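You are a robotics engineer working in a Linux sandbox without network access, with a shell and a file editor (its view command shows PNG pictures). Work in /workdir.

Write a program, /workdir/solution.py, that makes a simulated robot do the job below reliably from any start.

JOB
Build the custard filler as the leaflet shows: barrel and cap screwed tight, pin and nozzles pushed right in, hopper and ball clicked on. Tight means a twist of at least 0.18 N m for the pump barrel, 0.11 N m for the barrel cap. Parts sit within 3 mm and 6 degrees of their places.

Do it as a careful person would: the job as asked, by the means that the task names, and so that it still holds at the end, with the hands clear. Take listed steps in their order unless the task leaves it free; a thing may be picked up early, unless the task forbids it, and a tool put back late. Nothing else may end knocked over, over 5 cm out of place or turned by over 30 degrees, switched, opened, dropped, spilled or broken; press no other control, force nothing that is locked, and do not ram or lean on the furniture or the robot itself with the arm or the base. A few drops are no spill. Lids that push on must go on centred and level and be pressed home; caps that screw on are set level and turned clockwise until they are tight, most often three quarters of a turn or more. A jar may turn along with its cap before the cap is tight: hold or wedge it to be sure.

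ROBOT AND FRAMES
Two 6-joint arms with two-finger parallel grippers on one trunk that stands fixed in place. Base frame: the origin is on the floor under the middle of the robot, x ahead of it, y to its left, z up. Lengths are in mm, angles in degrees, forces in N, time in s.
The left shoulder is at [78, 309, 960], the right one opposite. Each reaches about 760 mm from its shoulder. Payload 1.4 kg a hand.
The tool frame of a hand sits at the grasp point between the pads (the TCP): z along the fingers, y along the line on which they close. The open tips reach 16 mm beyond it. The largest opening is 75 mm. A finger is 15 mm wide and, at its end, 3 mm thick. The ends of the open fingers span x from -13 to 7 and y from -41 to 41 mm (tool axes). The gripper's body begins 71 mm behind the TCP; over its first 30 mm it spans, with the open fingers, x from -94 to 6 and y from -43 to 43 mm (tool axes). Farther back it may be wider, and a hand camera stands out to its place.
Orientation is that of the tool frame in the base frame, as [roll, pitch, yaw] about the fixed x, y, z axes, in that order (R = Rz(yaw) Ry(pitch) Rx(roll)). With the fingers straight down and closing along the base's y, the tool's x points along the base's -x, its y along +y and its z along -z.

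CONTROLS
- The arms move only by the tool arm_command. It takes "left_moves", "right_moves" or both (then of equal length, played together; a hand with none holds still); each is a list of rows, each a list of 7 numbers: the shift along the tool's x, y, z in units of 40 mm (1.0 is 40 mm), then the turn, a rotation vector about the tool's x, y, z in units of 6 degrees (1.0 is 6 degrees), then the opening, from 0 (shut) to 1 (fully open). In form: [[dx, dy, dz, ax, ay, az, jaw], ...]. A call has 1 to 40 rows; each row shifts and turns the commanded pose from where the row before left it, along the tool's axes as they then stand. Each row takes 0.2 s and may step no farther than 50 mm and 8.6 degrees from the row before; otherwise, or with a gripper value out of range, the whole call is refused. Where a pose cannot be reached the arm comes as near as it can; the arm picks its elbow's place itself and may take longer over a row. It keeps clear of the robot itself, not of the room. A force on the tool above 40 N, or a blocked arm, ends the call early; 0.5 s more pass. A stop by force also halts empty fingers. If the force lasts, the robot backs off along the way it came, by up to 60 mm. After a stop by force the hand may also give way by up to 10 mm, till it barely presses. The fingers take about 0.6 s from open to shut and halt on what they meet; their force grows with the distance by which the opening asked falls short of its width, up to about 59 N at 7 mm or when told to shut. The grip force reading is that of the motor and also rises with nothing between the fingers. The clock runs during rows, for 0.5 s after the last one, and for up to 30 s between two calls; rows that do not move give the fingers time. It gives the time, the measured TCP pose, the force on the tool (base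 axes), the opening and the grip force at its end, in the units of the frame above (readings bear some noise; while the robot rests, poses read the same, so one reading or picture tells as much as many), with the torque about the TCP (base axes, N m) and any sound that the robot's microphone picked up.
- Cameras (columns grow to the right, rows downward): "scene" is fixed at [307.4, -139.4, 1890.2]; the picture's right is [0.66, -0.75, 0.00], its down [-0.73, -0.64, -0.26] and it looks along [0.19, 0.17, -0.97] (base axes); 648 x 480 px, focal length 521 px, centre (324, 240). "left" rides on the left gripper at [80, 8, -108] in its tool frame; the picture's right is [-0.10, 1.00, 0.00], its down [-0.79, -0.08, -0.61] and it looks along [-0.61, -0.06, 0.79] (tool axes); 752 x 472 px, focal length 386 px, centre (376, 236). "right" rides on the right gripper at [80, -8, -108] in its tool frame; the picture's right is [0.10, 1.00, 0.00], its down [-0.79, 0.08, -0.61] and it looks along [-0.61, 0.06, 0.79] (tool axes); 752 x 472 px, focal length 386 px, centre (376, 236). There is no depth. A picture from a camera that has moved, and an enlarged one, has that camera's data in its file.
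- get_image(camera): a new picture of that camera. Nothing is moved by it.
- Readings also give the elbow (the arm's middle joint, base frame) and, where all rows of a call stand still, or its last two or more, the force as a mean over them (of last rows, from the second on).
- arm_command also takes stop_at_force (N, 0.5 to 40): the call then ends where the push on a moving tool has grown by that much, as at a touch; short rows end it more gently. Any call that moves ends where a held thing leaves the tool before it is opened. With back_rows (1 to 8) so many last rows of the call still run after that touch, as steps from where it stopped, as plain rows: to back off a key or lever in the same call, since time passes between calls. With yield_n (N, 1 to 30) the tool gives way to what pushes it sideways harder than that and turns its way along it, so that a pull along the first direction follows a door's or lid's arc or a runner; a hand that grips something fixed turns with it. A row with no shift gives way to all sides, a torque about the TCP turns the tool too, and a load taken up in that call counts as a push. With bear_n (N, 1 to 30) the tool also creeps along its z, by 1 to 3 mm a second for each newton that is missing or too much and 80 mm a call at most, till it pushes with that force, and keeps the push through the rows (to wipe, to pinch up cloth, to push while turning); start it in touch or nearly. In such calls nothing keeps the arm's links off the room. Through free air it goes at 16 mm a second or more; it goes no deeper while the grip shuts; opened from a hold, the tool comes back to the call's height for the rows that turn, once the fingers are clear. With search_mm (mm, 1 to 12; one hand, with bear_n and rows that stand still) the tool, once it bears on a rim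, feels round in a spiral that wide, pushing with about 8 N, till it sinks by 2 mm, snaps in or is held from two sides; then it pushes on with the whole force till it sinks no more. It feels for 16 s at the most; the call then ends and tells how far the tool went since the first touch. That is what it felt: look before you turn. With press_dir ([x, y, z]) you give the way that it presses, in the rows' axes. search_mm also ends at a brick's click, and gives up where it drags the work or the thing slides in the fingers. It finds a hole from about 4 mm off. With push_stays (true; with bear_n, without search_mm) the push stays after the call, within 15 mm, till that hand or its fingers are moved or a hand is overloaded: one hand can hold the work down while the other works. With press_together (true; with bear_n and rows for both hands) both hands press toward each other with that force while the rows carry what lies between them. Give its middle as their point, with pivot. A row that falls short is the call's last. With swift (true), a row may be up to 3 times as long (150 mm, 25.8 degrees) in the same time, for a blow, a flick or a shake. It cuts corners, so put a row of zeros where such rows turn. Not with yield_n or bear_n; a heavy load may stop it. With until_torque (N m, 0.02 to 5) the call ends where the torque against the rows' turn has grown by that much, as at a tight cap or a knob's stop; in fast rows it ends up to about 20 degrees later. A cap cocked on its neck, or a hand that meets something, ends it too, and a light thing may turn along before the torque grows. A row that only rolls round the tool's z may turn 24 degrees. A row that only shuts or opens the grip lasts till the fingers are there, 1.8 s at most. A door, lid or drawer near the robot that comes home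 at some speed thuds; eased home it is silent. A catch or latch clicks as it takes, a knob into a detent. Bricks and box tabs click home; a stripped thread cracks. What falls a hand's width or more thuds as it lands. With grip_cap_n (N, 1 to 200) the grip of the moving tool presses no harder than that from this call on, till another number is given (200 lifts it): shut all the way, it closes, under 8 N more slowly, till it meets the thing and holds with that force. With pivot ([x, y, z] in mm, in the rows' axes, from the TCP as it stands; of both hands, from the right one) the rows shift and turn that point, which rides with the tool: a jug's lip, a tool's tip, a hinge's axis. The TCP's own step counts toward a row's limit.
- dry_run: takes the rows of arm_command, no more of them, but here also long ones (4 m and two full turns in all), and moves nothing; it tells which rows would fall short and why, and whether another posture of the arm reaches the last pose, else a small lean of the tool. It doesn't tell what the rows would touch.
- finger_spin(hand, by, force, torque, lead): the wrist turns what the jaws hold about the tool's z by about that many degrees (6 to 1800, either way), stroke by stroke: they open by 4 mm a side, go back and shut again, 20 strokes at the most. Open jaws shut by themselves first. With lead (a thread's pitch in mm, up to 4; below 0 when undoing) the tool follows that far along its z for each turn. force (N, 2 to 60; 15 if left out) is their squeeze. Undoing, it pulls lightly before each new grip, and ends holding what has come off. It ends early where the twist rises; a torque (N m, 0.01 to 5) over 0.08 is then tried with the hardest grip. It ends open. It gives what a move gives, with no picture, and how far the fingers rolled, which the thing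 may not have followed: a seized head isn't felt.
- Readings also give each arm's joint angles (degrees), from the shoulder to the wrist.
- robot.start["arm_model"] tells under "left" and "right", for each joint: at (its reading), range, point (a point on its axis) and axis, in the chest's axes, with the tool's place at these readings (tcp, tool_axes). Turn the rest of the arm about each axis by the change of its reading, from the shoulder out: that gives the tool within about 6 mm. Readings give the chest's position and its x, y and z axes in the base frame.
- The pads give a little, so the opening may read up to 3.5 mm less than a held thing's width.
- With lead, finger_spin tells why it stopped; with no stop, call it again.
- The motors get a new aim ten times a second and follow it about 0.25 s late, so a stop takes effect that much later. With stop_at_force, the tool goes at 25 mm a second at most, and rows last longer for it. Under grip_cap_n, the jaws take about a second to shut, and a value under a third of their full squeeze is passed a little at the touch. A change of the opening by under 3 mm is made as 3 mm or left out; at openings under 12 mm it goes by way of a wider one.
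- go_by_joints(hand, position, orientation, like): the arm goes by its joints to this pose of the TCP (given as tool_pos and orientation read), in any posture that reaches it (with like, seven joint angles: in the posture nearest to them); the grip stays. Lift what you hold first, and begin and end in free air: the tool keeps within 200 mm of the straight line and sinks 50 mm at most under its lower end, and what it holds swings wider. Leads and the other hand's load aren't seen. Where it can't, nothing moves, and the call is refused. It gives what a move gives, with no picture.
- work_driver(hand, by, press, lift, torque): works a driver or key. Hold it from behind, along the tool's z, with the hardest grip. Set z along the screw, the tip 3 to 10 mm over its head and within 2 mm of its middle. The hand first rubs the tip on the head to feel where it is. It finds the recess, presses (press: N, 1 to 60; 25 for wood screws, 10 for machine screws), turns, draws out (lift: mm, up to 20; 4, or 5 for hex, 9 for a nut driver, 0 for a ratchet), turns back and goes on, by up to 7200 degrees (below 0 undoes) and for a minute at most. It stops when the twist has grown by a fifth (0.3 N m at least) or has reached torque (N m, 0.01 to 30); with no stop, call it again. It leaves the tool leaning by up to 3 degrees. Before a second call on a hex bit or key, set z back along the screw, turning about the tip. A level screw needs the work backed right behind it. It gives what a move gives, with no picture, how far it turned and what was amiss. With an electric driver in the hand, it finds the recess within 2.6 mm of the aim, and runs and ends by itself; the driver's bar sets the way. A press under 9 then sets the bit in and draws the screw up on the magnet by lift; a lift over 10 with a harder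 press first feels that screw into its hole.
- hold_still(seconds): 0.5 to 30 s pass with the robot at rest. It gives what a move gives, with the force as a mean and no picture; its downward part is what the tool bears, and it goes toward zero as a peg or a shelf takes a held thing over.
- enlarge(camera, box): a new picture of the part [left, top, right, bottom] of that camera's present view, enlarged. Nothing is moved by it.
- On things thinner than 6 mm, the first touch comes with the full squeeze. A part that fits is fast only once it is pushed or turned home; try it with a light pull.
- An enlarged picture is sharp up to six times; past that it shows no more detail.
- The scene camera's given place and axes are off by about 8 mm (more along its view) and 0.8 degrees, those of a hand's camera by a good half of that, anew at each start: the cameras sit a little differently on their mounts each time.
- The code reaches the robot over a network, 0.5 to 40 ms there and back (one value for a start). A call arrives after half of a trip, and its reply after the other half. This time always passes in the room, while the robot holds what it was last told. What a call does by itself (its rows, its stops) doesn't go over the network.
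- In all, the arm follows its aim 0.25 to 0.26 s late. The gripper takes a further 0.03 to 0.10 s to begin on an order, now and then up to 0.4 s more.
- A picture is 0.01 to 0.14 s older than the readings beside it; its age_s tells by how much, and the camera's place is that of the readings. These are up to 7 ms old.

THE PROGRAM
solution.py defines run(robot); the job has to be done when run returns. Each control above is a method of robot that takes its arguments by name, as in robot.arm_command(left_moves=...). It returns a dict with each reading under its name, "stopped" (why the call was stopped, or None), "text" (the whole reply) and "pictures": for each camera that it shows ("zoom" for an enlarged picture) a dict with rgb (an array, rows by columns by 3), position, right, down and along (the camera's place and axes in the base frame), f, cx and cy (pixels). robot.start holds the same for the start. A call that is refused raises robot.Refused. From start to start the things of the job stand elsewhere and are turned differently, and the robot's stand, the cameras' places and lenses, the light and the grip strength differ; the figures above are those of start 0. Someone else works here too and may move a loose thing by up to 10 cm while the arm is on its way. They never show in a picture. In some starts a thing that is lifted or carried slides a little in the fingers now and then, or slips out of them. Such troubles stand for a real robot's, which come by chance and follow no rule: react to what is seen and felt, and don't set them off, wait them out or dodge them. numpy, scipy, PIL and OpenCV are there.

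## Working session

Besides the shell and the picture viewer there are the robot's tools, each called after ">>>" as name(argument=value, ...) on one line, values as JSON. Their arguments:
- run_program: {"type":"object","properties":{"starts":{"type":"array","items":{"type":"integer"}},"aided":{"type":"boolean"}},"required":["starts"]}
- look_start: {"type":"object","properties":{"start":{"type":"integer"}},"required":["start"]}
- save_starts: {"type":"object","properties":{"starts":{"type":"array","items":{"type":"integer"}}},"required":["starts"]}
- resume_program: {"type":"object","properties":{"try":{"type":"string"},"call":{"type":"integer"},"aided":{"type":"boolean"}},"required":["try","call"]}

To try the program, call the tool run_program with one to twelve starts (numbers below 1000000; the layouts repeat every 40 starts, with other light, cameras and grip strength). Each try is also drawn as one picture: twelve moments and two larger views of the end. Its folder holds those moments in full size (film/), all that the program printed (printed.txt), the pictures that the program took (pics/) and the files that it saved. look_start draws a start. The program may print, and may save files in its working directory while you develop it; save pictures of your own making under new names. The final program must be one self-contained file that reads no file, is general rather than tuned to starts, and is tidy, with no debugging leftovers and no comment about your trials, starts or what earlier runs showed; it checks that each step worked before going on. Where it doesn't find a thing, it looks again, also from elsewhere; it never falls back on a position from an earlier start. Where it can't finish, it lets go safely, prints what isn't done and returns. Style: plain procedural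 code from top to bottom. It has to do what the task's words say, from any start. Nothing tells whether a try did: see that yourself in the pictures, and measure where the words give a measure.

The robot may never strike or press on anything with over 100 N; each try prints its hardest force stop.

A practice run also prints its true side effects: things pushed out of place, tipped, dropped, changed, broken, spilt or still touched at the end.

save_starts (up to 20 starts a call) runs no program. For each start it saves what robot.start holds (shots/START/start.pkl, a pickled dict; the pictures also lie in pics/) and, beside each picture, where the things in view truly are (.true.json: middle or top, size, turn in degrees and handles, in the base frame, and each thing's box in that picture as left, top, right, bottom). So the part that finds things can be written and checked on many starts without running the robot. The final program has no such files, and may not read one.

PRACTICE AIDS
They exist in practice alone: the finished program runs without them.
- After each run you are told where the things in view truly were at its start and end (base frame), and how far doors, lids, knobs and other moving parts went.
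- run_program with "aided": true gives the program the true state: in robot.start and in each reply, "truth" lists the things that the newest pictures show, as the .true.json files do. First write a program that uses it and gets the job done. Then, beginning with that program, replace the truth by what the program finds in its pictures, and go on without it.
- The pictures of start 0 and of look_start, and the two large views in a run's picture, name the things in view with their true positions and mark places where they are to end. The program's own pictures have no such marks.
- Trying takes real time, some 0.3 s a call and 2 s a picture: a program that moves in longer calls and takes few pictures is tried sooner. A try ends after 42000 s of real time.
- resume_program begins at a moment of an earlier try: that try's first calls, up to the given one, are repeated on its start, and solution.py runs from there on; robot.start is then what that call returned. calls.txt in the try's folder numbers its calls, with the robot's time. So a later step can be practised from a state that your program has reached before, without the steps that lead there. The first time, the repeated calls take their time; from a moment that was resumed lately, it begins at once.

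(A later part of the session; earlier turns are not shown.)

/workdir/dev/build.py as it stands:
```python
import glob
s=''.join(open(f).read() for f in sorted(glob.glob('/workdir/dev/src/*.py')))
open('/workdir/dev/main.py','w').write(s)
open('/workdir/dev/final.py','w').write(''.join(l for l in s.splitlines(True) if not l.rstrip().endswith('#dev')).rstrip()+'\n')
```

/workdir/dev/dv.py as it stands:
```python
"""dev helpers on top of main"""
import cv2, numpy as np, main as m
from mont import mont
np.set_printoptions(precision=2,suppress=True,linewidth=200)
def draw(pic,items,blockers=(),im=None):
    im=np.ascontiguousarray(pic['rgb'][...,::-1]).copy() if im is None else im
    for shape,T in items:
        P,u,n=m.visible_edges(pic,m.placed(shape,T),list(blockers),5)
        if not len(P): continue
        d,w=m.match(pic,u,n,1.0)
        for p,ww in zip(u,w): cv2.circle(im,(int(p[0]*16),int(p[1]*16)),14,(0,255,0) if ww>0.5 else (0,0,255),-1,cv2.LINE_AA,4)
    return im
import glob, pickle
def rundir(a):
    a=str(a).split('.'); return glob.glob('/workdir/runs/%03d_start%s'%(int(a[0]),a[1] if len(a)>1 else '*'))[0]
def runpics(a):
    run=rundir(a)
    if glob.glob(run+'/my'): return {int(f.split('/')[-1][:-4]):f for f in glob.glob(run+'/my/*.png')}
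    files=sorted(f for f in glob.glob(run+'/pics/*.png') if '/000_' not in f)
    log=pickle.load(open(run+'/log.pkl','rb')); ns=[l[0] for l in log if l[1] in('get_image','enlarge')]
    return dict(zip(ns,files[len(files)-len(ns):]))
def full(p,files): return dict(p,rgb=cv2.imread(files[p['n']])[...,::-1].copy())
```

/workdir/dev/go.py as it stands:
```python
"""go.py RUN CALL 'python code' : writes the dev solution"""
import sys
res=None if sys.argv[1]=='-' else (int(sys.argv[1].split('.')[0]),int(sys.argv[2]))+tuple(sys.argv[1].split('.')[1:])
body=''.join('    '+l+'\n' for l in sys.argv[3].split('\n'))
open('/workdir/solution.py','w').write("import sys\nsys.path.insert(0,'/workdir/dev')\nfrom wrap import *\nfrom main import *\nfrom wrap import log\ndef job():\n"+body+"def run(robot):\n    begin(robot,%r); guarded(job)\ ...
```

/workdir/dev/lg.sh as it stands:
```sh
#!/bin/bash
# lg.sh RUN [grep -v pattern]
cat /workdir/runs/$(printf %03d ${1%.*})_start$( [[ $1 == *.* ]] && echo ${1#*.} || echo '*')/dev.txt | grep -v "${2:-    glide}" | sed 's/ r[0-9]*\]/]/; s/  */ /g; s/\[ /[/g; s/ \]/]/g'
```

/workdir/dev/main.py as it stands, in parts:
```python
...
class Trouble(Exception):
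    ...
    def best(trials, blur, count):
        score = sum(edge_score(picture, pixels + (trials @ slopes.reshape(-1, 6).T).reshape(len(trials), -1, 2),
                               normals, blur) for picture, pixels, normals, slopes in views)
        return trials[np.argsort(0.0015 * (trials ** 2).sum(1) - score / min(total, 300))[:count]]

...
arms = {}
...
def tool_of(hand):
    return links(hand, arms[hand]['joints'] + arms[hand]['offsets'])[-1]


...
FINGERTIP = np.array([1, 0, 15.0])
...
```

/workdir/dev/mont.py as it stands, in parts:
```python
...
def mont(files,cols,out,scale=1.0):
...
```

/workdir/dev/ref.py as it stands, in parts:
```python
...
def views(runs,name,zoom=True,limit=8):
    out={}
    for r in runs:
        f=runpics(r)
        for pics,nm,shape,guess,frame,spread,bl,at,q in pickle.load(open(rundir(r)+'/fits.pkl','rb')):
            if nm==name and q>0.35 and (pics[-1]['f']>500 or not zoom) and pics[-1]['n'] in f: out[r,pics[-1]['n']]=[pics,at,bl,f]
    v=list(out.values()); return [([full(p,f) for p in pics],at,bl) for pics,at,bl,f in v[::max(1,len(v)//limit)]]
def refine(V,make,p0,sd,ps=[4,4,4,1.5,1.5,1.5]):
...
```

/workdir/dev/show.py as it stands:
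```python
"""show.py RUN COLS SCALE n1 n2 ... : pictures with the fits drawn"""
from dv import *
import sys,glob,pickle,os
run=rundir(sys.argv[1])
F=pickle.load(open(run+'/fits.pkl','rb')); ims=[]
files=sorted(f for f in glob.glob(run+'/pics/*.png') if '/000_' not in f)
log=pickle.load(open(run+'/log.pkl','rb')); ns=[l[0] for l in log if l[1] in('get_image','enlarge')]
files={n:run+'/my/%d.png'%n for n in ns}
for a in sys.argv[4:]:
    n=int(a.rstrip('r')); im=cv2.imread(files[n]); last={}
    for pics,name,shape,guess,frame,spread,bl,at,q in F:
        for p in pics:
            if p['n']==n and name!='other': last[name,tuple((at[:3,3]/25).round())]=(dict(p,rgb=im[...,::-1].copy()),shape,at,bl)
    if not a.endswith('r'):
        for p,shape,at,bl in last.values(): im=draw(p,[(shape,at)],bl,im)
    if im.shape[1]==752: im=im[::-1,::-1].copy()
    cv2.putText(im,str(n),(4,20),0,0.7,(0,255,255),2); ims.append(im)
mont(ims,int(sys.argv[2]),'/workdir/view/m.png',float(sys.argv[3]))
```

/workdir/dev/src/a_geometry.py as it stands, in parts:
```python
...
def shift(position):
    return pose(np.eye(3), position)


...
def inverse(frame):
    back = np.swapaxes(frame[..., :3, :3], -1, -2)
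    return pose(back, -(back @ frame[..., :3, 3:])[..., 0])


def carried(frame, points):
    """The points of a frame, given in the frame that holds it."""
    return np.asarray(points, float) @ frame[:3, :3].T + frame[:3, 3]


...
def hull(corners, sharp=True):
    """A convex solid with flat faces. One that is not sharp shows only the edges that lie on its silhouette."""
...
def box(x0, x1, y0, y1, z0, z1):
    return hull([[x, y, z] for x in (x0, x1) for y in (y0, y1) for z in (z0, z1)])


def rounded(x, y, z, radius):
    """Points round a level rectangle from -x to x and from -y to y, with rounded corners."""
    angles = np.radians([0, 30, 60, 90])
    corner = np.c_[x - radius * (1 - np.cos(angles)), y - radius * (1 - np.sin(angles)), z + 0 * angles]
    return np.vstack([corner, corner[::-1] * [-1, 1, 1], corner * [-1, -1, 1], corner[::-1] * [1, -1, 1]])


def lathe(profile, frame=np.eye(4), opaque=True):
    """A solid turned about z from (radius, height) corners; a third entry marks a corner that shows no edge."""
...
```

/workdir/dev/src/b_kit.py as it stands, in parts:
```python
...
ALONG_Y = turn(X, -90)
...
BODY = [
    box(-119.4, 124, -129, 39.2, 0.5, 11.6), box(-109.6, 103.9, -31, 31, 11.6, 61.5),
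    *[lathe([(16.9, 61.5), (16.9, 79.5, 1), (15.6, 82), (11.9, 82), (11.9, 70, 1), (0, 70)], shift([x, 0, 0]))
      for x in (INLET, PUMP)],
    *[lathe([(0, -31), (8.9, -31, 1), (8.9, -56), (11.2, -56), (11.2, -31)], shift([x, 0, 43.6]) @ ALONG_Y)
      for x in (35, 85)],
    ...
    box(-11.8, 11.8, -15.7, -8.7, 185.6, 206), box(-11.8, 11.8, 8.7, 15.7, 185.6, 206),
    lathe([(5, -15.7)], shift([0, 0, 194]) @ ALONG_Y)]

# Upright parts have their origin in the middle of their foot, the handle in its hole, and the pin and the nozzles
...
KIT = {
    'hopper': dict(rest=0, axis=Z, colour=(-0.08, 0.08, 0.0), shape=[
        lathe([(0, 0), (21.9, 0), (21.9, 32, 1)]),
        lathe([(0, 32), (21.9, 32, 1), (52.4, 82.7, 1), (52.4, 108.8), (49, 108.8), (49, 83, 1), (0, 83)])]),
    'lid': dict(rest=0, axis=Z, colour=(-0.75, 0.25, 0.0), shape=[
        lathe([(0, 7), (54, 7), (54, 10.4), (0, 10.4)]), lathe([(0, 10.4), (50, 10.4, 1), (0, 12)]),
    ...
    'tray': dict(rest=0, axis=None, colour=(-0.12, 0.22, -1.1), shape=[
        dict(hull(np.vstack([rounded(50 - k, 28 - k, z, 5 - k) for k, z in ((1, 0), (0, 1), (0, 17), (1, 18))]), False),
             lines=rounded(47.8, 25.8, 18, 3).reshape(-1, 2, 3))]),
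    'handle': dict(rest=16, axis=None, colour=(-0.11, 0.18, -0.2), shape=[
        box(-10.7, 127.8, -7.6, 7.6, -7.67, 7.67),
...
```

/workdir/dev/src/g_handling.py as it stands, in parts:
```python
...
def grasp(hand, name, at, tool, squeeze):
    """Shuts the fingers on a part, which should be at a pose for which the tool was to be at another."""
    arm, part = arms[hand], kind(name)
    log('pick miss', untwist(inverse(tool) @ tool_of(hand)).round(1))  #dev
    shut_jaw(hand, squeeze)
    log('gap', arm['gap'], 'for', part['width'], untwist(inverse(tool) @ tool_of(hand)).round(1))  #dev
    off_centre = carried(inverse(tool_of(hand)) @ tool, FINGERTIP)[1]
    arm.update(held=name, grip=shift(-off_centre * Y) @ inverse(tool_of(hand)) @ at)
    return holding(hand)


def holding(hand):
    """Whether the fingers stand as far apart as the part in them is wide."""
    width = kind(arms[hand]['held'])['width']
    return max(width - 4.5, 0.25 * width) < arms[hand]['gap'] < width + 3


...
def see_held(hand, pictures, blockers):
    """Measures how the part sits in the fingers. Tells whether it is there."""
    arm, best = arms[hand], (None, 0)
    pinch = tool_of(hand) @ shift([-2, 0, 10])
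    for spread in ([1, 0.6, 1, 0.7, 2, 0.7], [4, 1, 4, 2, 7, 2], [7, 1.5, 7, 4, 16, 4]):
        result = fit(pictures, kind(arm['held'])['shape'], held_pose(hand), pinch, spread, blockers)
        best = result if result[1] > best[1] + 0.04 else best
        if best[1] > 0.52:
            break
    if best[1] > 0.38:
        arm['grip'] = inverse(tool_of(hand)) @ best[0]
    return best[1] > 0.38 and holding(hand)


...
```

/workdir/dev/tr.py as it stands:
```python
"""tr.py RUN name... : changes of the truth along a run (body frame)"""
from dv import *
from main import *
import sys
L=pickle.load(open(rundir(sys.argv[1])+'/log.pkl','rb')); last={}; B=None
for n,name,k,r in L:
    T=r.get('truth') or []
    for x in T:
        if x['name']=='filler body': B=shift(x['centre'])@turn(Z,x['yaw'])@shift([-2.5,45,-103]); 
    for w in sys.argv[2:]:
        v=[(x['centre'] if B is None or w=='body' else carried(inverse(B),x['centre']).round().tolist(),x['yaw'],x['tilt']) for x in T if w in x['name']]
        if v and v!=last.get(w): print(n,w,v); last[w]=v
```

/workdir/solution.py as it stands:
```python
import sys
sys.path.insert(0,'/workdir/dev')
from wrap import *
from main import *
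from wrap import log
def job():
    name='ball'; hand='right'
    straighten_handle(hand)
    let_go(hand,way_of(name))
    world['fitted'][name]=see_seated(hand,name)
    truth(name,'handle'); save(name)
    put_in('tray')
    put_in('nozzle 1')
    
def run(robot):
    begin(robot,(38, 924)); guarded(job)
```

View /workdir/view/m.png

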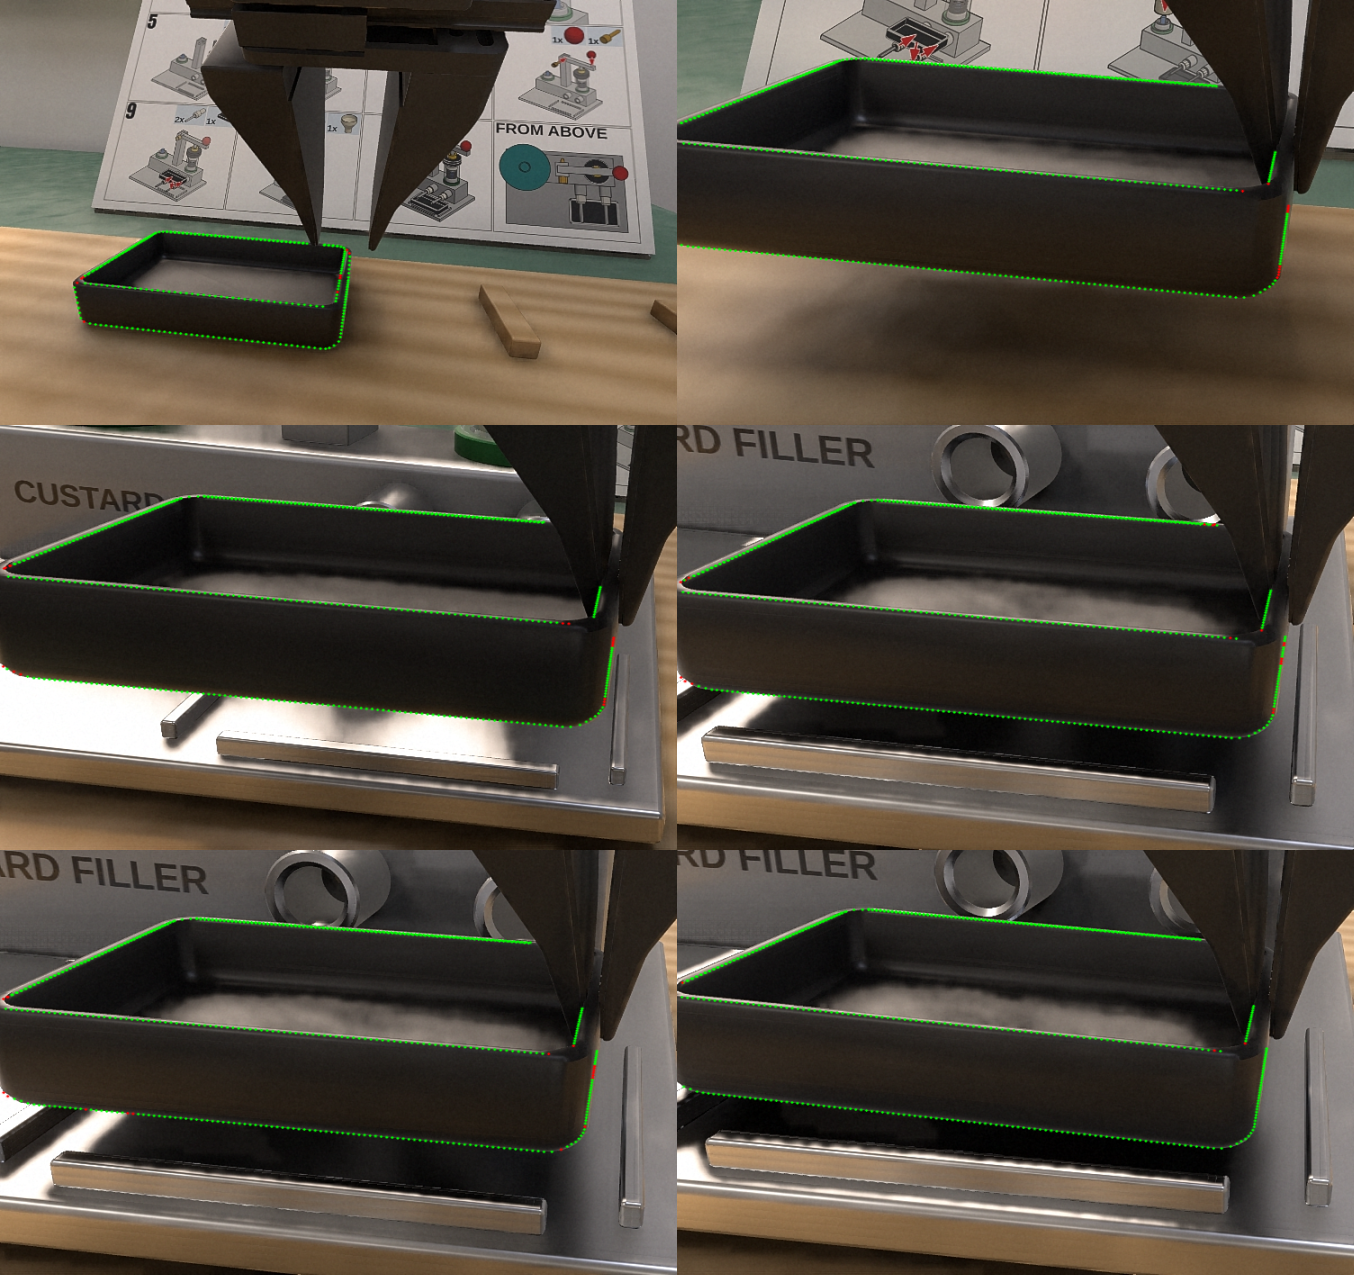

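```bash
cd /workdir/dev; python3 - <<'E'
p='src/a_geometry.py'; s=open(p).read()
p='src/b_kit.py'; s=open(p).read()
old=s[s.index("        dict(hull(np.vstack([rounded"):s.index("    'handle'")]
s=s.replace(old,'''        dict(hull(np.vstack([rounded(50 - k, 28.1 - k, z, 5.7 - k) for k, z in ((2.3, 0), (0, 2.3), (0, 15.8), (2.2, 18))]), False),
             lines=np.roll(rounded(47.6, 26.3, 18, 3), 1, 0).reshape(4, 4, 3)[:, :2])]),
''')
open(p,'w').write(s)
E
python3 build.py; cat > t5.py <<'E'
from ref import *
print(KIT['tray']['shape'][0]['lines'].round(1).tolist())
def make(x0,x1,y0,y1,z0,z1,fa,fb,fy0,fy1,h,s0,s1,sy0,sy1):
    return [box(x0,x1,y0,y1,z0,z1)]+BODY[1:]+[box(fa,fb,fy0,fy1,z1,h),box(60-s1,60-s0,sy0,sy1,z1,h),box(60+s0,60+s1,sy0,sy1,z1,h)]
p0=[-119.4,124,-129,39.2,.5,11.6,20,100,-126,-122,17,52,56,-120,-64]
V=views([39],'body',limit=10)
V+=views([37],'body',limit=3)+views([30],'body',limit=4)+views([10],'body',zoom=False,limit=10)
print(len(V))
ims=refine(V,make,p0,[.5,.5,.5,.5,.3,.3,1,1,1,1,1,1,1,1,2])
mont([ims[k] for k in (4,5,6,8,-1,-2,-3,-4)],2,'/workdir/view/m.png',0.9)
E
python3 t5.py
```

```text
[[[47.6, -23.3, 18.0], [47.6, 23.3, 18.0]], [[44.6, 26.3, 18.0], [-44.6, 26.3, 18.0]], [[-47.6, 23.3, 18.0], [-47.6, -23.3, 18.0]], [[-44.6, -26.3, 18.0], [44.6, -26.3, 18.0]]]
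33Traceback (most recent call last):
  File "/workdir/dev/t5.py", line 9, in <module>
    ims=refine(V,make,p0,[.5,.5,.5,.5,.3,.3,1,1,1,1,1,1,1,1,2])
  File "/workdir/dev/ref.py", line 18, in refine
    d,w=match(pic,u,nn,sig); J=np.zeros((len(P),N)); Q.append(w.mean())
        ~~~~~^^^^^^^^^^^^^^
  File "/workdir/dev/main.py", line 349, in match
    a, b = cv2.remap(gx, x, y, cv2.INTER_CUBIC), cv2.remap(gy, x, y, cv2.INTER_CUBIC)
           ~~~~~~~~~^^^^^^^^^^^^^^^^^^^^^^^^^^^
cv2.error: OpenCV(4.12.0) /io/opencv/modules/imgproc/src/imgwarp.cpp:1703: error: (-215:Assertion failed) !_map1.empty() in function 'remap'
```

View /workdir/view/m.png

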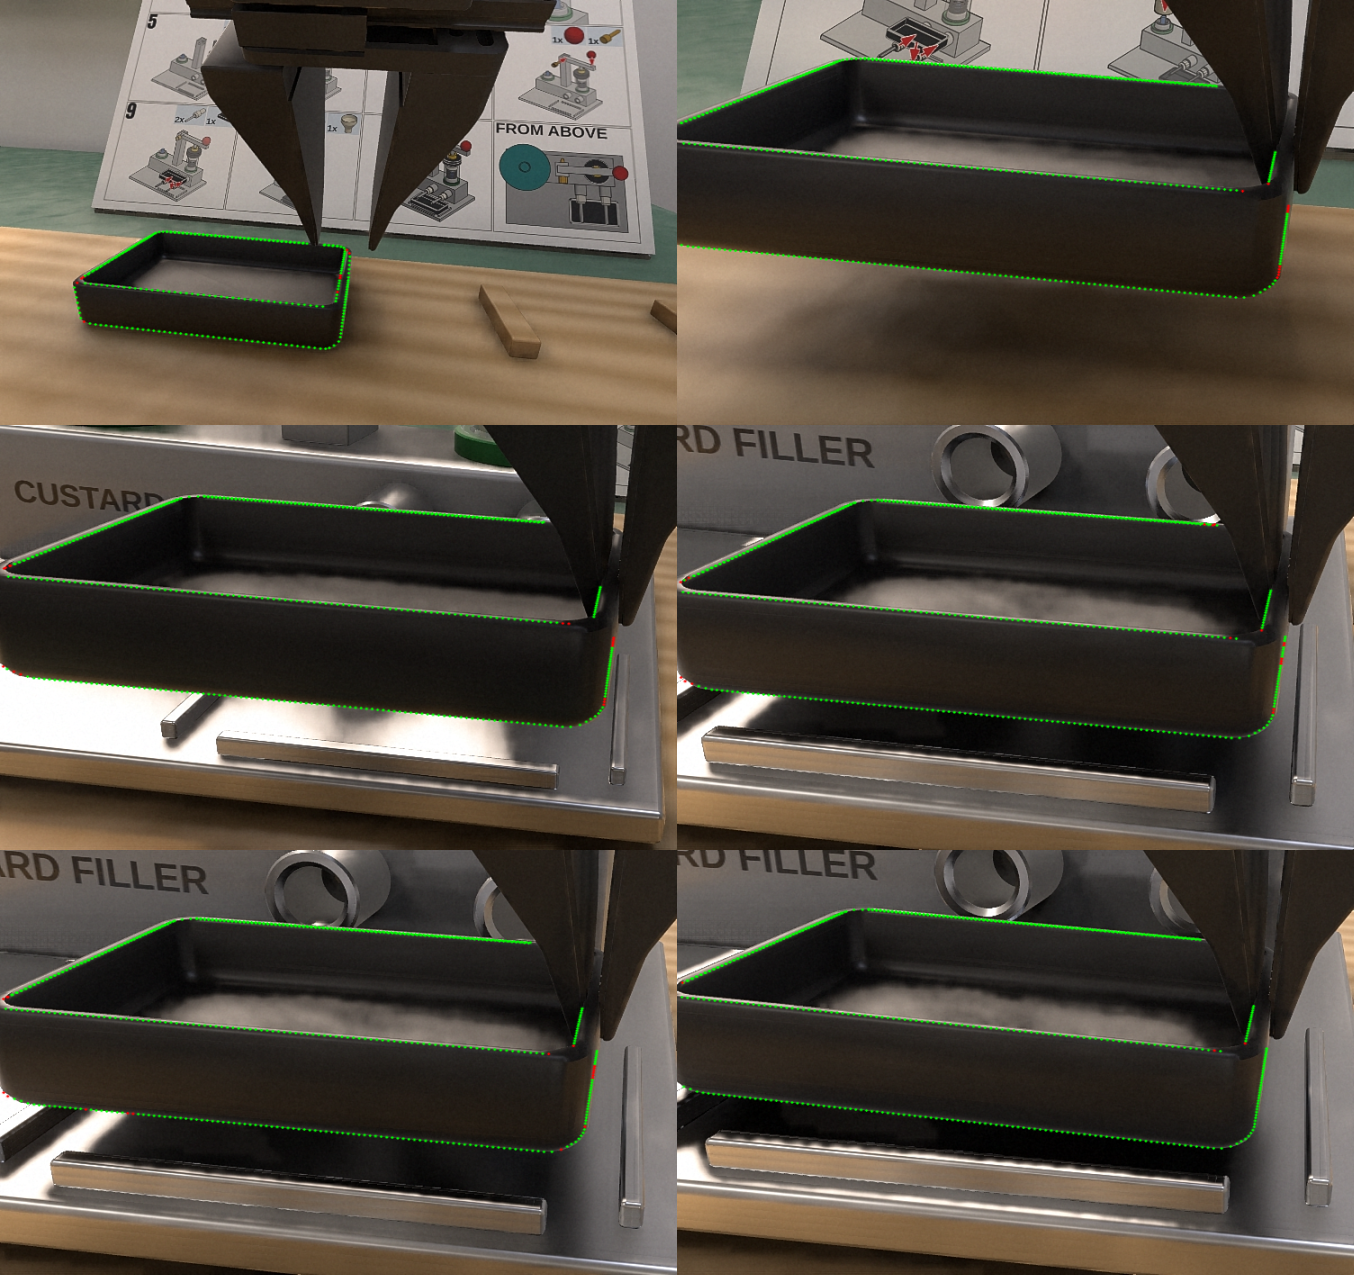

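```bash
cd /workdir/dev; sed -i 's/            d,w=match(pic,u,nn,sig); J/            if not len(P): continue\n            d,w=match(pic,u,nn,sig); J/' ref.py; sed -i '/^print(KIT/d' t5.py; python3 t5.py
```

```text
33
[-119.42  124.5  -129.27   39.15    2.76   11.71   20.12  100.11 -125.15 -122.51   16.55   51.98   55.1  -121.35  -63.12] sd [0.11 0.04 0.05 0.29 0.05 0.05 0.06 0.03 0.05 0.05 0.05 0.03 0.03 0.07 0.28] q [0.67 0.65 0.68 0.68 0.69 0.7  0.7  0.67 0.67 0.69 0.67 0.69 0.68 0.63 0.66 0.71 0.66 0.67 0.7  0.69 0.7  0.67 0.67 0.68 0.53 0.67 0.65 0.64 0.66 0.63 0.73 0.68 0.75 0.62 0.77 0.55 0.74 0.69 0.77
 0.62 0.63 0.64 0.63 0.58 0.63 0.67 0.67 0.68 0.67 0.67 0.66]
```

View /workdir/view/m.png

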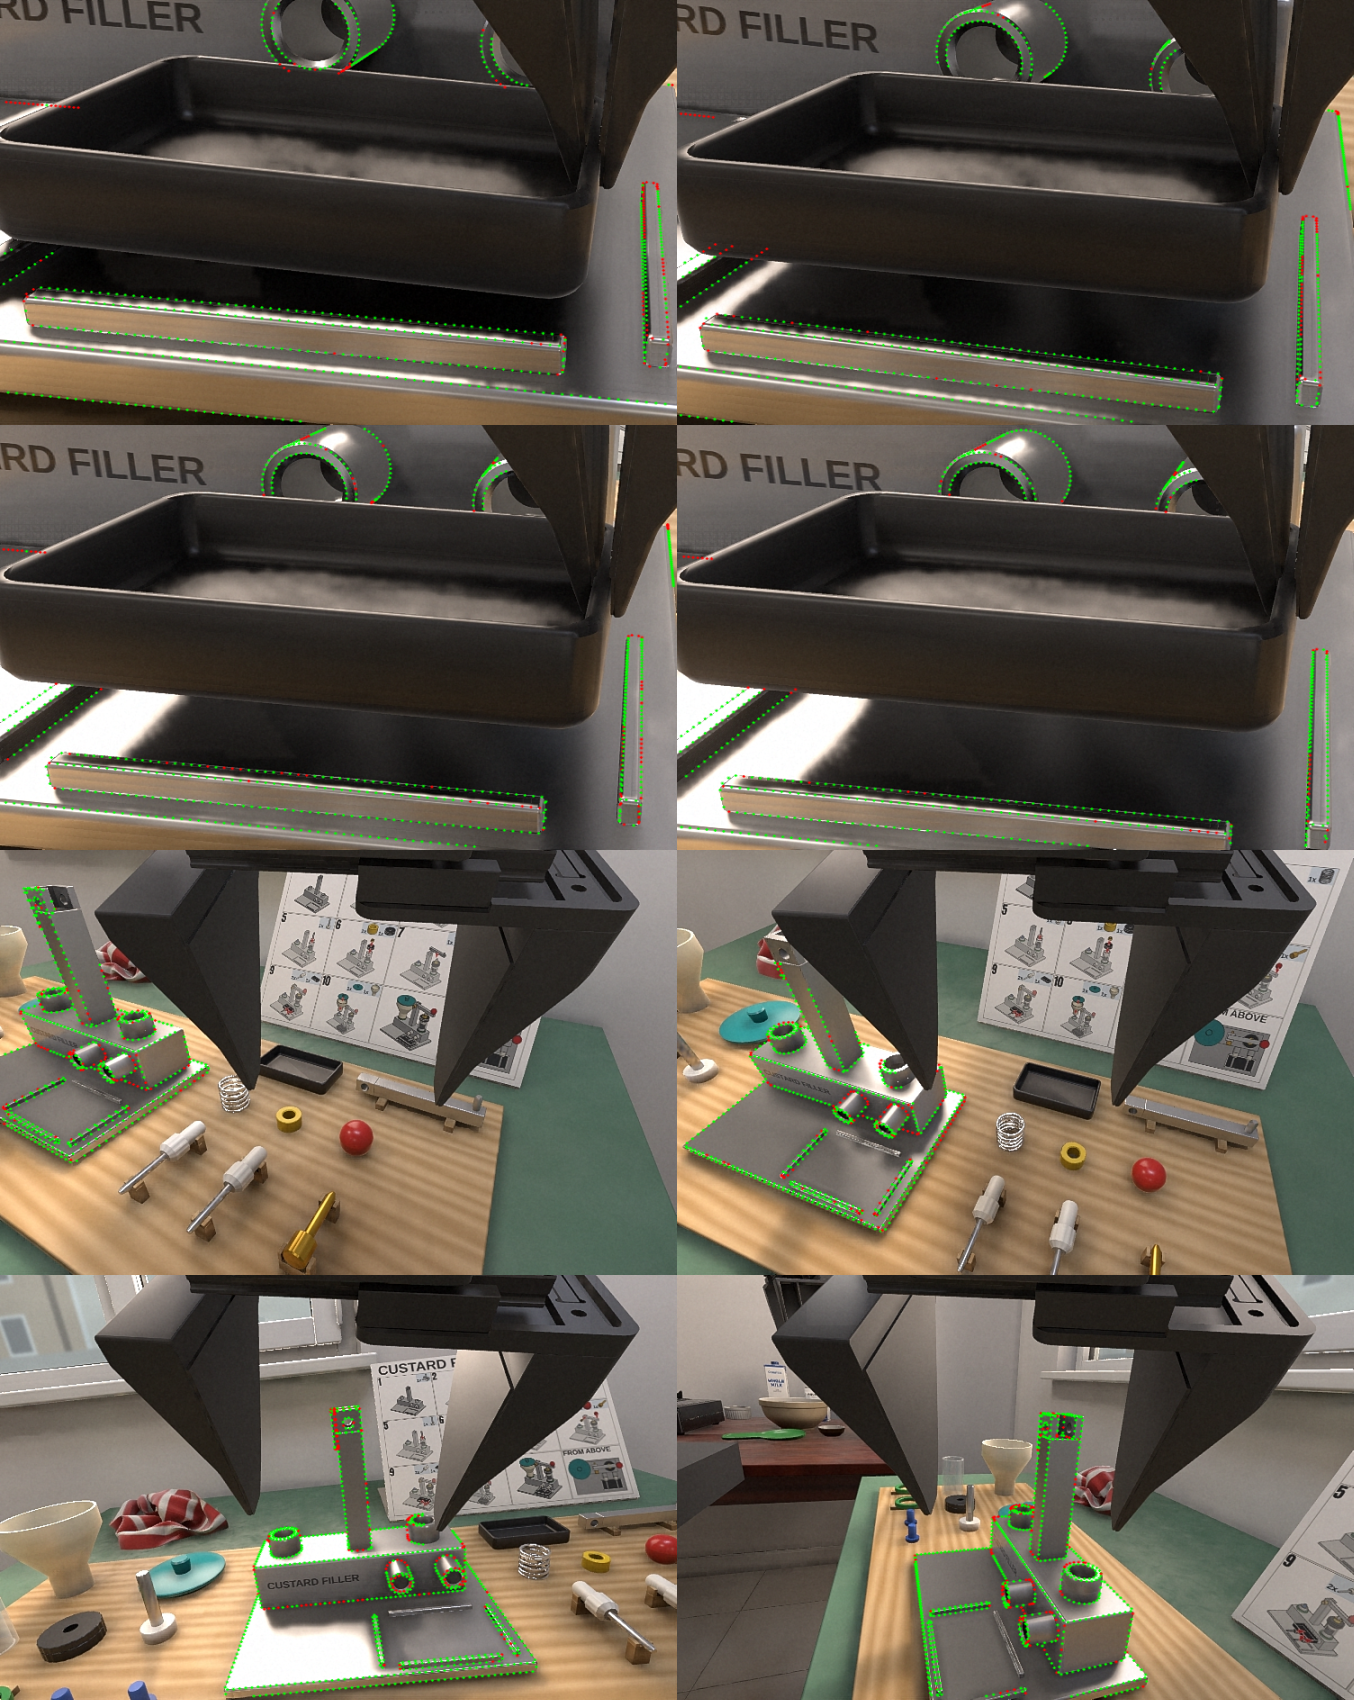

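```bash
cd /workdir/dev; python3 - <<'E'
p='src/b_kit.py'; s=open(p).read()
s=s.replace("box(-119.4, 124, -129, 39.2, 0.5, 11.6)","box(-119.4, 124.4, -129.3, 39.2, 2.2, 11.6)")
s=s.replace("""    lathe([(5, -15.7)], shift([0, 0, 194]) @ ALONG_Y)]
""","""    lathe([(5, -15.7)], shift([0, 0, 194]) @ ALONG_Y),
    *[box(20, 100, y - 1.4, y + 1.4, 11.6, 16.6) for y in (-123.7, -60.5)],
    *[box(x - 1.5, x + 1.5, -121.2, -63, 11.6, 16.6) for x in (6.5, 113.5)]]
""")
open(p,'w').write(s)
p='src/g_handling.py'; s=open(p).read()
s=s.replace("""    off_centre = carried(inverse(tool_of(hand)) @ tool, FINGERTIP)[1]
    arm.update(held=name, grip=shift(-off_centre * Y) @ inverse(tool_of(hand)) @ at)
    return holding(hand)
""","""    arm.update(held=name, grip=inverse(tool_of(hand)) @ at, pinched=carried(inverse(tool_of(hand)) @ tool, FINGERTIP))
    move_in_grip(hand, shift(-arm['pinched'][1] * Y))
    return holding(hand)


def move_in_grip(hand, motion):
    \"\"\"Takes note of a motion of the held part, given in the tool's frame.\"\"\"
    arms[hand].update(grip=motion @ arms[hand]['grip'], pinched=carried(motion, arms[hand]['pinched']))
""")
s=s.replace("""    pinch = tool_of(hand) @ shift([-2, 0, 10])
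    for spread in ([1, 0.6, 1, 0.7, 2, 0.7], [4, 1, 4, 2, 7, 2], [7, 1.5, 7, 4, 16, 4]):
""","""    pinch = tool_of(hand) @ shift([-2, 0, 10])
    move_in_grip(hand, shift(-arm['pinched'][1] * Y))  # what is pinched stays midway between the fingers
    for spread in ([1, 0.5, 1, 0.7, 2, 0.7], [4, 0.6, 4, 2, 7, 2], [7, 1, 7, 4, 16, 4]):
""")
s=s.replace("""        arm['grip'] = inverse(tool_of(hand)) @ best[0]
""","""        move_in_grip(hand, inverse(tool_of(hand)) @ best[0] @ inverse(arm['grip']))
""")
open(p,'w').write(s)
E
python3 build.py; python3 go.py 39 943 "put_in('tray')
put_in('nozzle 1')"
```

```text
(no output)
```

>>> resume_program(try="039_start0", call=943, aided=true)

```text
start 0: the program ran to its end; ended at 1403 s after 125 calls; force stops 0; side effects: none; picture: runs/040_start0/film.png
truly, at the start (base frame, mm): filler body middle [510.0, 40.0, 855.0], turned -91.0 degrees; valve cone middle [428.0, 288.0, 764.0], turned -91.0 degrees; seal ring middle [429.0, 448.0, 763.0], turned -91.0 degrees; valve cone middle [427.0, 228.0, 764.0], turned -91.0 degrees; seal ring middle [428.0, 363.0, 763.0], turned -91.0 degrees; return spring middle [558.0, -153.0, 767.0], turned -91.0 degrees; piston middle [517.0, 258.0, 788.0], turned -91.0 degrees; dose collar middle [558.0, -223.0, 759.0], turned -91.0 degrees; pump handle middle [642.0, -334.0, 776.0], turned -91.0 degrees; pivot pin middle [460.0, -307.0, 772.0], turned -91.0 degrees; drip catcher middle [643.0, -184.0, 761.0], turned -91.0 degrees; filling nozzle middle [458.0, -162.0, 772.0], turned -91.0 degrees; filling nozzle middle [458.0, -232.0, 772.0], turned -91.0 degrees; hopper top middle [628.0, 276.0, 767.0], turned -91.0 degrees; pump barrel middle [519.0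, 438.0, 789.0], turned -91.0 degrees; barrel cap middle [518.0, 348.0, 761.0], turned -91.0 degrees
truly, at the end (base frame, mm): filler body middle [512.0, 40.0, 855.0], turned -91.0 degrees; seal ring middle [556.0, -28.0, 818.0], turned -153.0 degrees; valve cone middle [558.0, 123.0, 834.0], turned -97.0 degrees; seal ring middle [558.0, 122.0, 818.0], turned -161.0 degrees; return spring middle [555.0, -27.0, 849.0], turned -69.0 degrees; piston middle [557.0, -27.0, 900.0], turned -98.0 degrees; dose collar middle [557.0, -27.0, 912.0], turned -87.0 degrees; pump handle middle [556.0, -16.0, 953.0], turned -91.0 degrees; pivot pin middle [552.0, 43.0, 945.0], turned -89.0 degrees; drip catcher middle [463.0, -18.0, 773.0], turned -90.0 degrees; filling nozzle middle [459.0, -162.0, 772.0], turned -91.0 degrees; filling nozzle middle [481.0, 8.0, 795.0], turned -91.0 degrees; hopper top middle [629.0, 277.0, 767.0], turned -91.0 degrees; pump barrel middle [556.0, -28.0, 859.0], turned -112.0 degrees; barrel cap middle [556.0, -28.0, 896.0], turned -74.0 degrees; ball grip middle [555.0, -75.0, 968.0], turned -65.0 degrees
```

```bash
cd /workdir/dev; ./lg.sh 40 "    glide\|  fit\|trim" | cut -c1-220; python3 tr.py 40 nozzle | tail -30 | cut -c1-150
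```

```text
[943 1252s] grasp tray right tilt 34 0.94 1.1
[954 1265s] pick miss [0.5 2.3 -1.2 -0.4 0.2 -0.1]
[955 1267s] gap 2.3 for 2.2 [-0.5 3.1 -0.7 -0.7 -0.1 0.]
[962 1275s] look tray [0.6 -49.4 44.2 -0.3 -1.2 -0.5] None
[968 1280s] look tray [0.6 -3.5 9.1 -1.6 -0.7 -0.3] None
[973 1284s] look tray [0.4 -1. 11.8 -0.4 0.2 0.2] None
[976 1289s] dip 0 [-0.3 -2. 0.7 -0.5 -0.2 0.1] inside 2.5
[979 1290s] look tray [0.7 -3.7 1.7 -1. -0.4 -0.3] None
[985 1295s] look tray [-1.3 1.9 12.9 0.1 -0.1 0.7] None
[991 1304s] dip 0 [0.5 -0.8 0.3 -0.3 -1.2 0.5] inside 2.5
[994 1305s] look tray [1.2 -3.2 1.8 -0.7 -0.9 0.] None
[994 1305s] STATE entered tray
[999 1308s] look tray None
[999 1308s] SEATED tray 0.79 [0.9 -2. 0.9 0.2 0.1 0.2]
[999 1308s] TRUTH body [511.0, 40.0, 855.0] -91.0 0 [('drip catcher', [61, -92, 21], 1, 0)]
[999 1308s] STATE tray
[999 1308s] grasp nozzle 1 right tilt 46 1.1 1.09
[1010 1322s] pick miss [2. 0.5 -0. -0. 0.2 -0.3]
[1011 1324s] gap 18.2 for 19.8 [2. 0.1 0.7 0. 0. -0.1]
[1018 1332s] look nozzle 1 [-4. -86.3 20.5 -1.4 0.1 1.3] None
[1024 1337s] look nozzle 1 [-1.9 -36.5 -2.8 -10.8 0.7 0.3] None
[1029 1341s] look nozzle 1 [-1.1 -33.9 -0.9 -8.5 0.2 0.2] None
[1030 1344s] dip 0 [-0.7 -17.5 -0.3 -8.4 -0.1 0.3] inside 19
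[1031 1345s] wipe [-0.8 -17.6 1.3 -8.5 0.1 0.1]
[1032 1348s] straight [-1.4 -17.7 -0.7 -1.1 -0.4 0.7]
[1035 1349s] look nozzle 1 [-0.7 -17. -2.3 -1.1 -0.6 0.7] None
[1035 1349s] STATE entered nozzle 1
[1035 1349s] hold left ((-100, -60, 12), 40, 42) 1.09 [14. 36. 112. -3. 66. -30.]
[1039 1360s] holding [15.4 -3.1 7.4 0.6 1.9 -0.7] [-1.4 -1.2 27.4]
[1040 1364s] rock [0.1 -15.6 -3. -0.6 -0.5 0.5]
[1043 1365s] look nozzle 1 [-0.7 -16.3 -2. -0.6 -0.4 0.7] None
[1043 1365s] PUSH 4 [-0.7 -16.3 -2. -0.6 -0.4 0.7] [-3.18 0.06 -0.13] 25.0 [-1. -0. -1. -3. 2. -0.]
[1043 1365s] TRUTH body [511.0, 40.0, 855.0] -91.0 0 [('filling nozzle', [35, -93, 42], 0, 93)]
[1044 1370s] rock [0.3 -12.9 -1.9 -0.1 0. 0.1]
[1047 1371s] look nozzle 1 [-1. -14.2 -2.4 0.4 -0. 0.1] None
[1047 1371s] PUSH 8 [-1. -14.2 -2.4 0.4 -0. 0.1] [-7.11 -0.24 -0.45] 46.0 [-2. -0. -2. -6. 4. -0.]
[1047 1371s] TRUTH body [512.0, 40.0, 855.0] -91.0 0 [('filling nozzle', [34, -91, 42], 0, 94)]
[1048 1376s] rock [0.6 -7.3 -1.2 0.7 0.4 -0.5]
[1051 1377s] look nozzle 1 [-0.8 -8.2 -2.3 0.1 0.7 -0.2] None
[1051 1377s] PUSH 12 [-0.8 -8.2 -2.3 0.1 0.7 -0.2] [-8.63 -0.15 -2.3] 68.0 [-2. -1. -3. -8. 5. -0.]
[1051 1377s] TRUTH body [512.0, 40.0, 855.0] -91.0 0 [('filling nozzle', [34, -86, 42], 0, 93)]
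[1052 1382s] rock [0.2 -1.2 -1.7 0.5 0.5 -0.3]
[1055 1383s] look nozzle 1 [-1. -1.8 -2.2 0.2 0.5 0.1] None
[1055 1383s] PUSH 16 [-1. -1.8 -2.2 0.2 0.5 0.1] [-12.71 0.01 -3.07] 93.0 [-3. -1. -3. -11. 7. -0.]
[1055 1383s] TRUTH body [512.0, 40.0, 855.0] -91.0 0 [('filling nozzle', [34, -79, 42], 0, 94)]
[1056 1388s] rock [0.4 2.9 -1.2 0.4 0.2 -0.]
[1059 1390s] look nozzle 1 [-0.8 1.4 -1.8 0.3 0.2 -0.] None
[1059 1390s] PUSH 20 [-0.8 1.4 -1.8 0.3 0.2 -0.] [-16.21 0.06 -2.71] 119.0 [-4. -1. -4. -15. 9. -0.]
[1059 1390s] TRUTH body [512.0, 40.0, 855.0] -91.0 0 [('filling nozzle', [35, -76, 42], 0, 93)]
[1068 1403s] look nozzle 1 None
[1068 1403s] SEATED nozzle 1 0.6 [-0.3 -0.1 -1.2 1.5 0. -0.4]
[1068 1403s] TRUTH body [512.0, 40.0, 855.0] -91.0 0 [('filling nozzle', [35, -75, 43], 0, 93)]
[1068 1403s] STATE nozzle 1
944 nozzle [([275.0, -93.0, 20.0], -91.0, 90)]
961 nozzle [([205.0, -93.0, 20.0], -91.0, 90), ([275.0, -93.0, 20.0], -91.0, 90)]
1011 nozzle [([205.0, -93.0, 20.0], -91.0, 90), ([275.0, -92.0, 20.0], -91.0, 90)]
1012 nozzle [([205.0, -93.0, 20.0], -91.0, 90), ([275.0, -94.0, 45.0], -91.0, 91)]
1013 nozzle [([205.0, -93.0, 20.0], -91.0, 90), ([275.0, -93.0, 45.0], -91.0, 91)]
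1015 nozzle [([205.0, -93.0, 20.0], -91.0, 90), ([33.0, -161.0, 65.0], -90.0, 90)]
1019 nozzle [([205.0, -93.0, 20.0], -91.0, 90), ([34.0, -119.0, 43.0], -90.0, 90)]
1020 nozzle [([205.0, -93.0, 20.0], -91.0, 90), ([34.0, -121.0, 46.0], -91.0, 84)]
1021 nozzle [([205.0, -93.0, 20.0], -91.0, 90), ([34.0, -111.0, 45.0], -91.0, 83)]
1025 nozzle [([205.0, -93.0, 20.0], -91.0, 90), ([33.0, -121.0, 46.0], -91.0, 86)]
1026 nozzle [([205.0, -93.0, 20.0], -91.0, 90), ([35.0, -109.0, 46.0], -91.0, 86)]
1030 nozzle [([205.0, -93.0, 20.0], -91.0, 90), ([34.0, -93.0, 47.0], -91.0, 86)]
1031 nozzle [([205.0, -93.0, 20.0], -91.0, 90), ([35.0, -93.0, 47.0], -91.0, 86)]
1032 nozzle [([205.0, -93.0, 20.0], -91.0, 90), ([35.0, -93.0, 42.0], -91.0, 93)]
1034 nozzle [([35.0, -93.0, 42.0], -91.0, 93)]
1039 nozzle [([35.0, -93.0, 43.0], -91.0, 93)]
1040 nozzle [([35.0, -93.0, 42.0], -91.0, 93)]
1044 nozzle [([34.0, -92.0, 42.0], -91.0, 94)]
1045 nozzle [([34.0, -91.0, 42.0], -91.0, 94)]
1048 nozzle [([34.0, -86.0, 42.0], -91.0, 93)]
1052 nozzle [([34.0, -80.0, 42.0], -91.0, 94)]
1053 nozzle [([34.0, -79.0, 42.0], -91.0, 94)]
1056 nozzle [([35.0, -76.0, 42.0], -91.0, 93)]
1060 nozzle [([35.0, -76.0, 43.0], -91.0, 93)]
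1062 nozzle [([35.0, -75.0, 43.0], -91.0, 93)]
1067 nozzle [([205.0, -94.0, 20.0], -91.0, 90), ([35.0, -75.0, 43.0], -91.0, 93)]
```

```bash
cd /workdir/dev; python3 show.py 40 2 1.0 1018 1029 1059 1068
```

```text
(no output)
```

View /workdir/view/m.png

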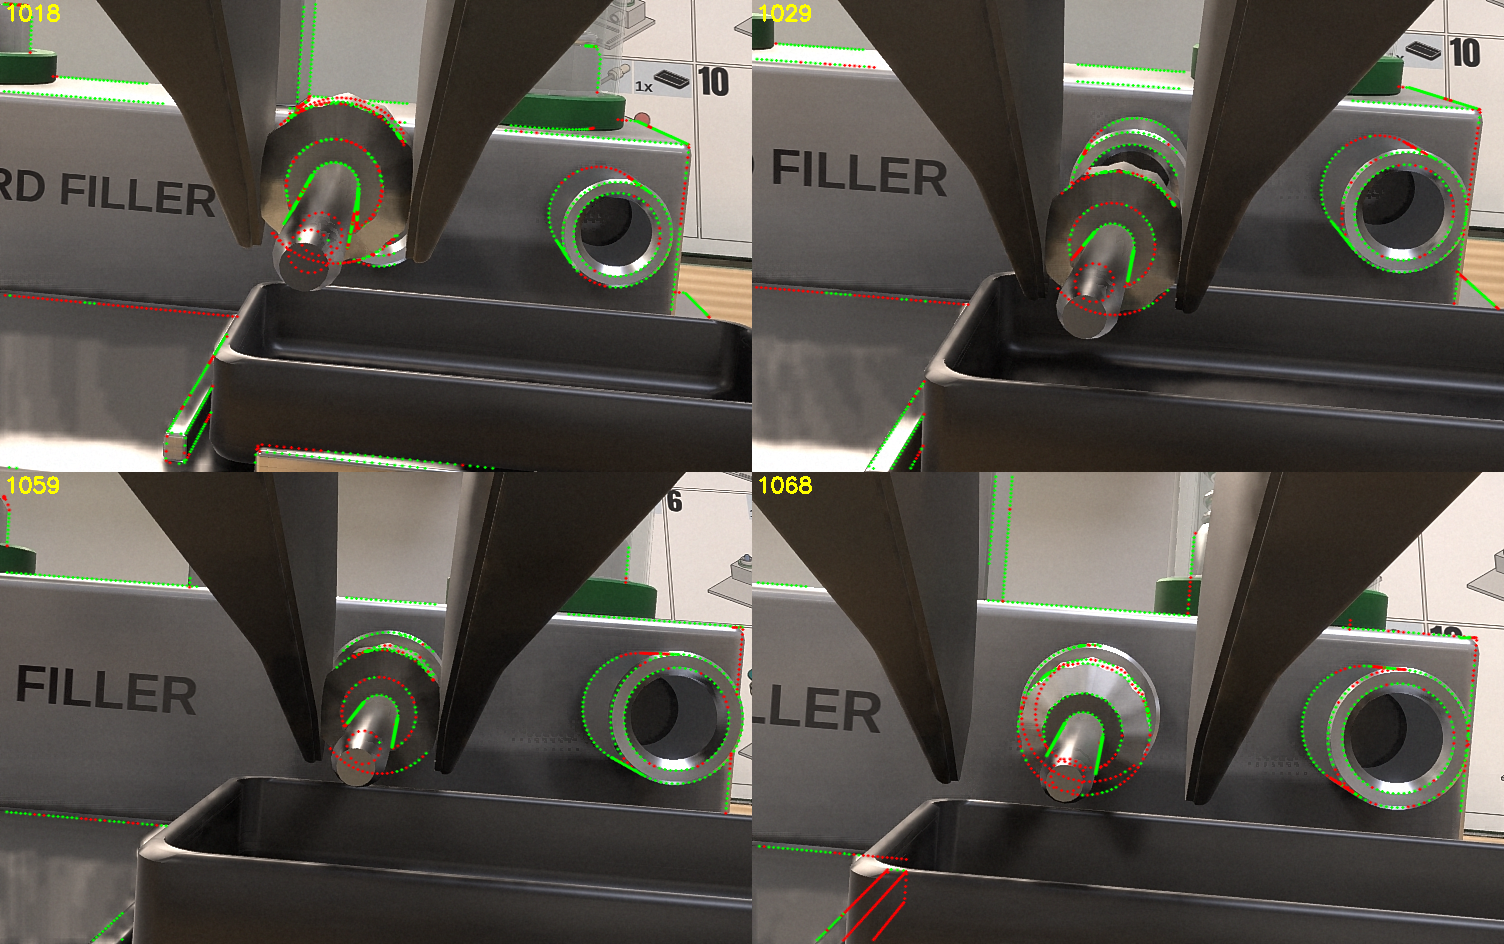

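```bash
cd /workdir/dev; python3 show.py 40 2 1.0 1005 1009 1014 1014r; ./lg.sh 40 | grep "fit nozzle" | cut -c1-120 | head -8
```

```text
[1005 1317s] fit nozzle [1005] q 0.62 d [3.9 0.5 0.7 -0. 0.2 -1.2]
[1009 1321s] fit nozzle [1009] q 0.67 d [0.6 0.1 -0.2 -0. -0.1 -0.]
[1014 1326s] fit nozzle [1014] q 0.52 d [0.5 0.1 -1.4 0.2 0.3 0.2]
[1014 1326s] fit nozzle [1014] q 0.50 d [-2. 0.4 2.1 -0.8 3.4 -0.6]
[1014 1326s] fit nozzle [1014] q 0.50 d [-1.9 0.5 2.1 -0.9 3.1 -0.6]
[1018 1332s] fit nozzle [1018] q 0.51 d [-0.9 0.3 1.3 -0.5 1.6 -0.5]
[1018 1332s] fit nozzle [1018] q 0.51 d [-2.1 0.5 3.5 -1.2 4.1 -1.]
[1018 1332s] fit nozzle [1018] q 0.49 d [-1.3 0.6 2.2 -1.5 3.4 -1.1]
```

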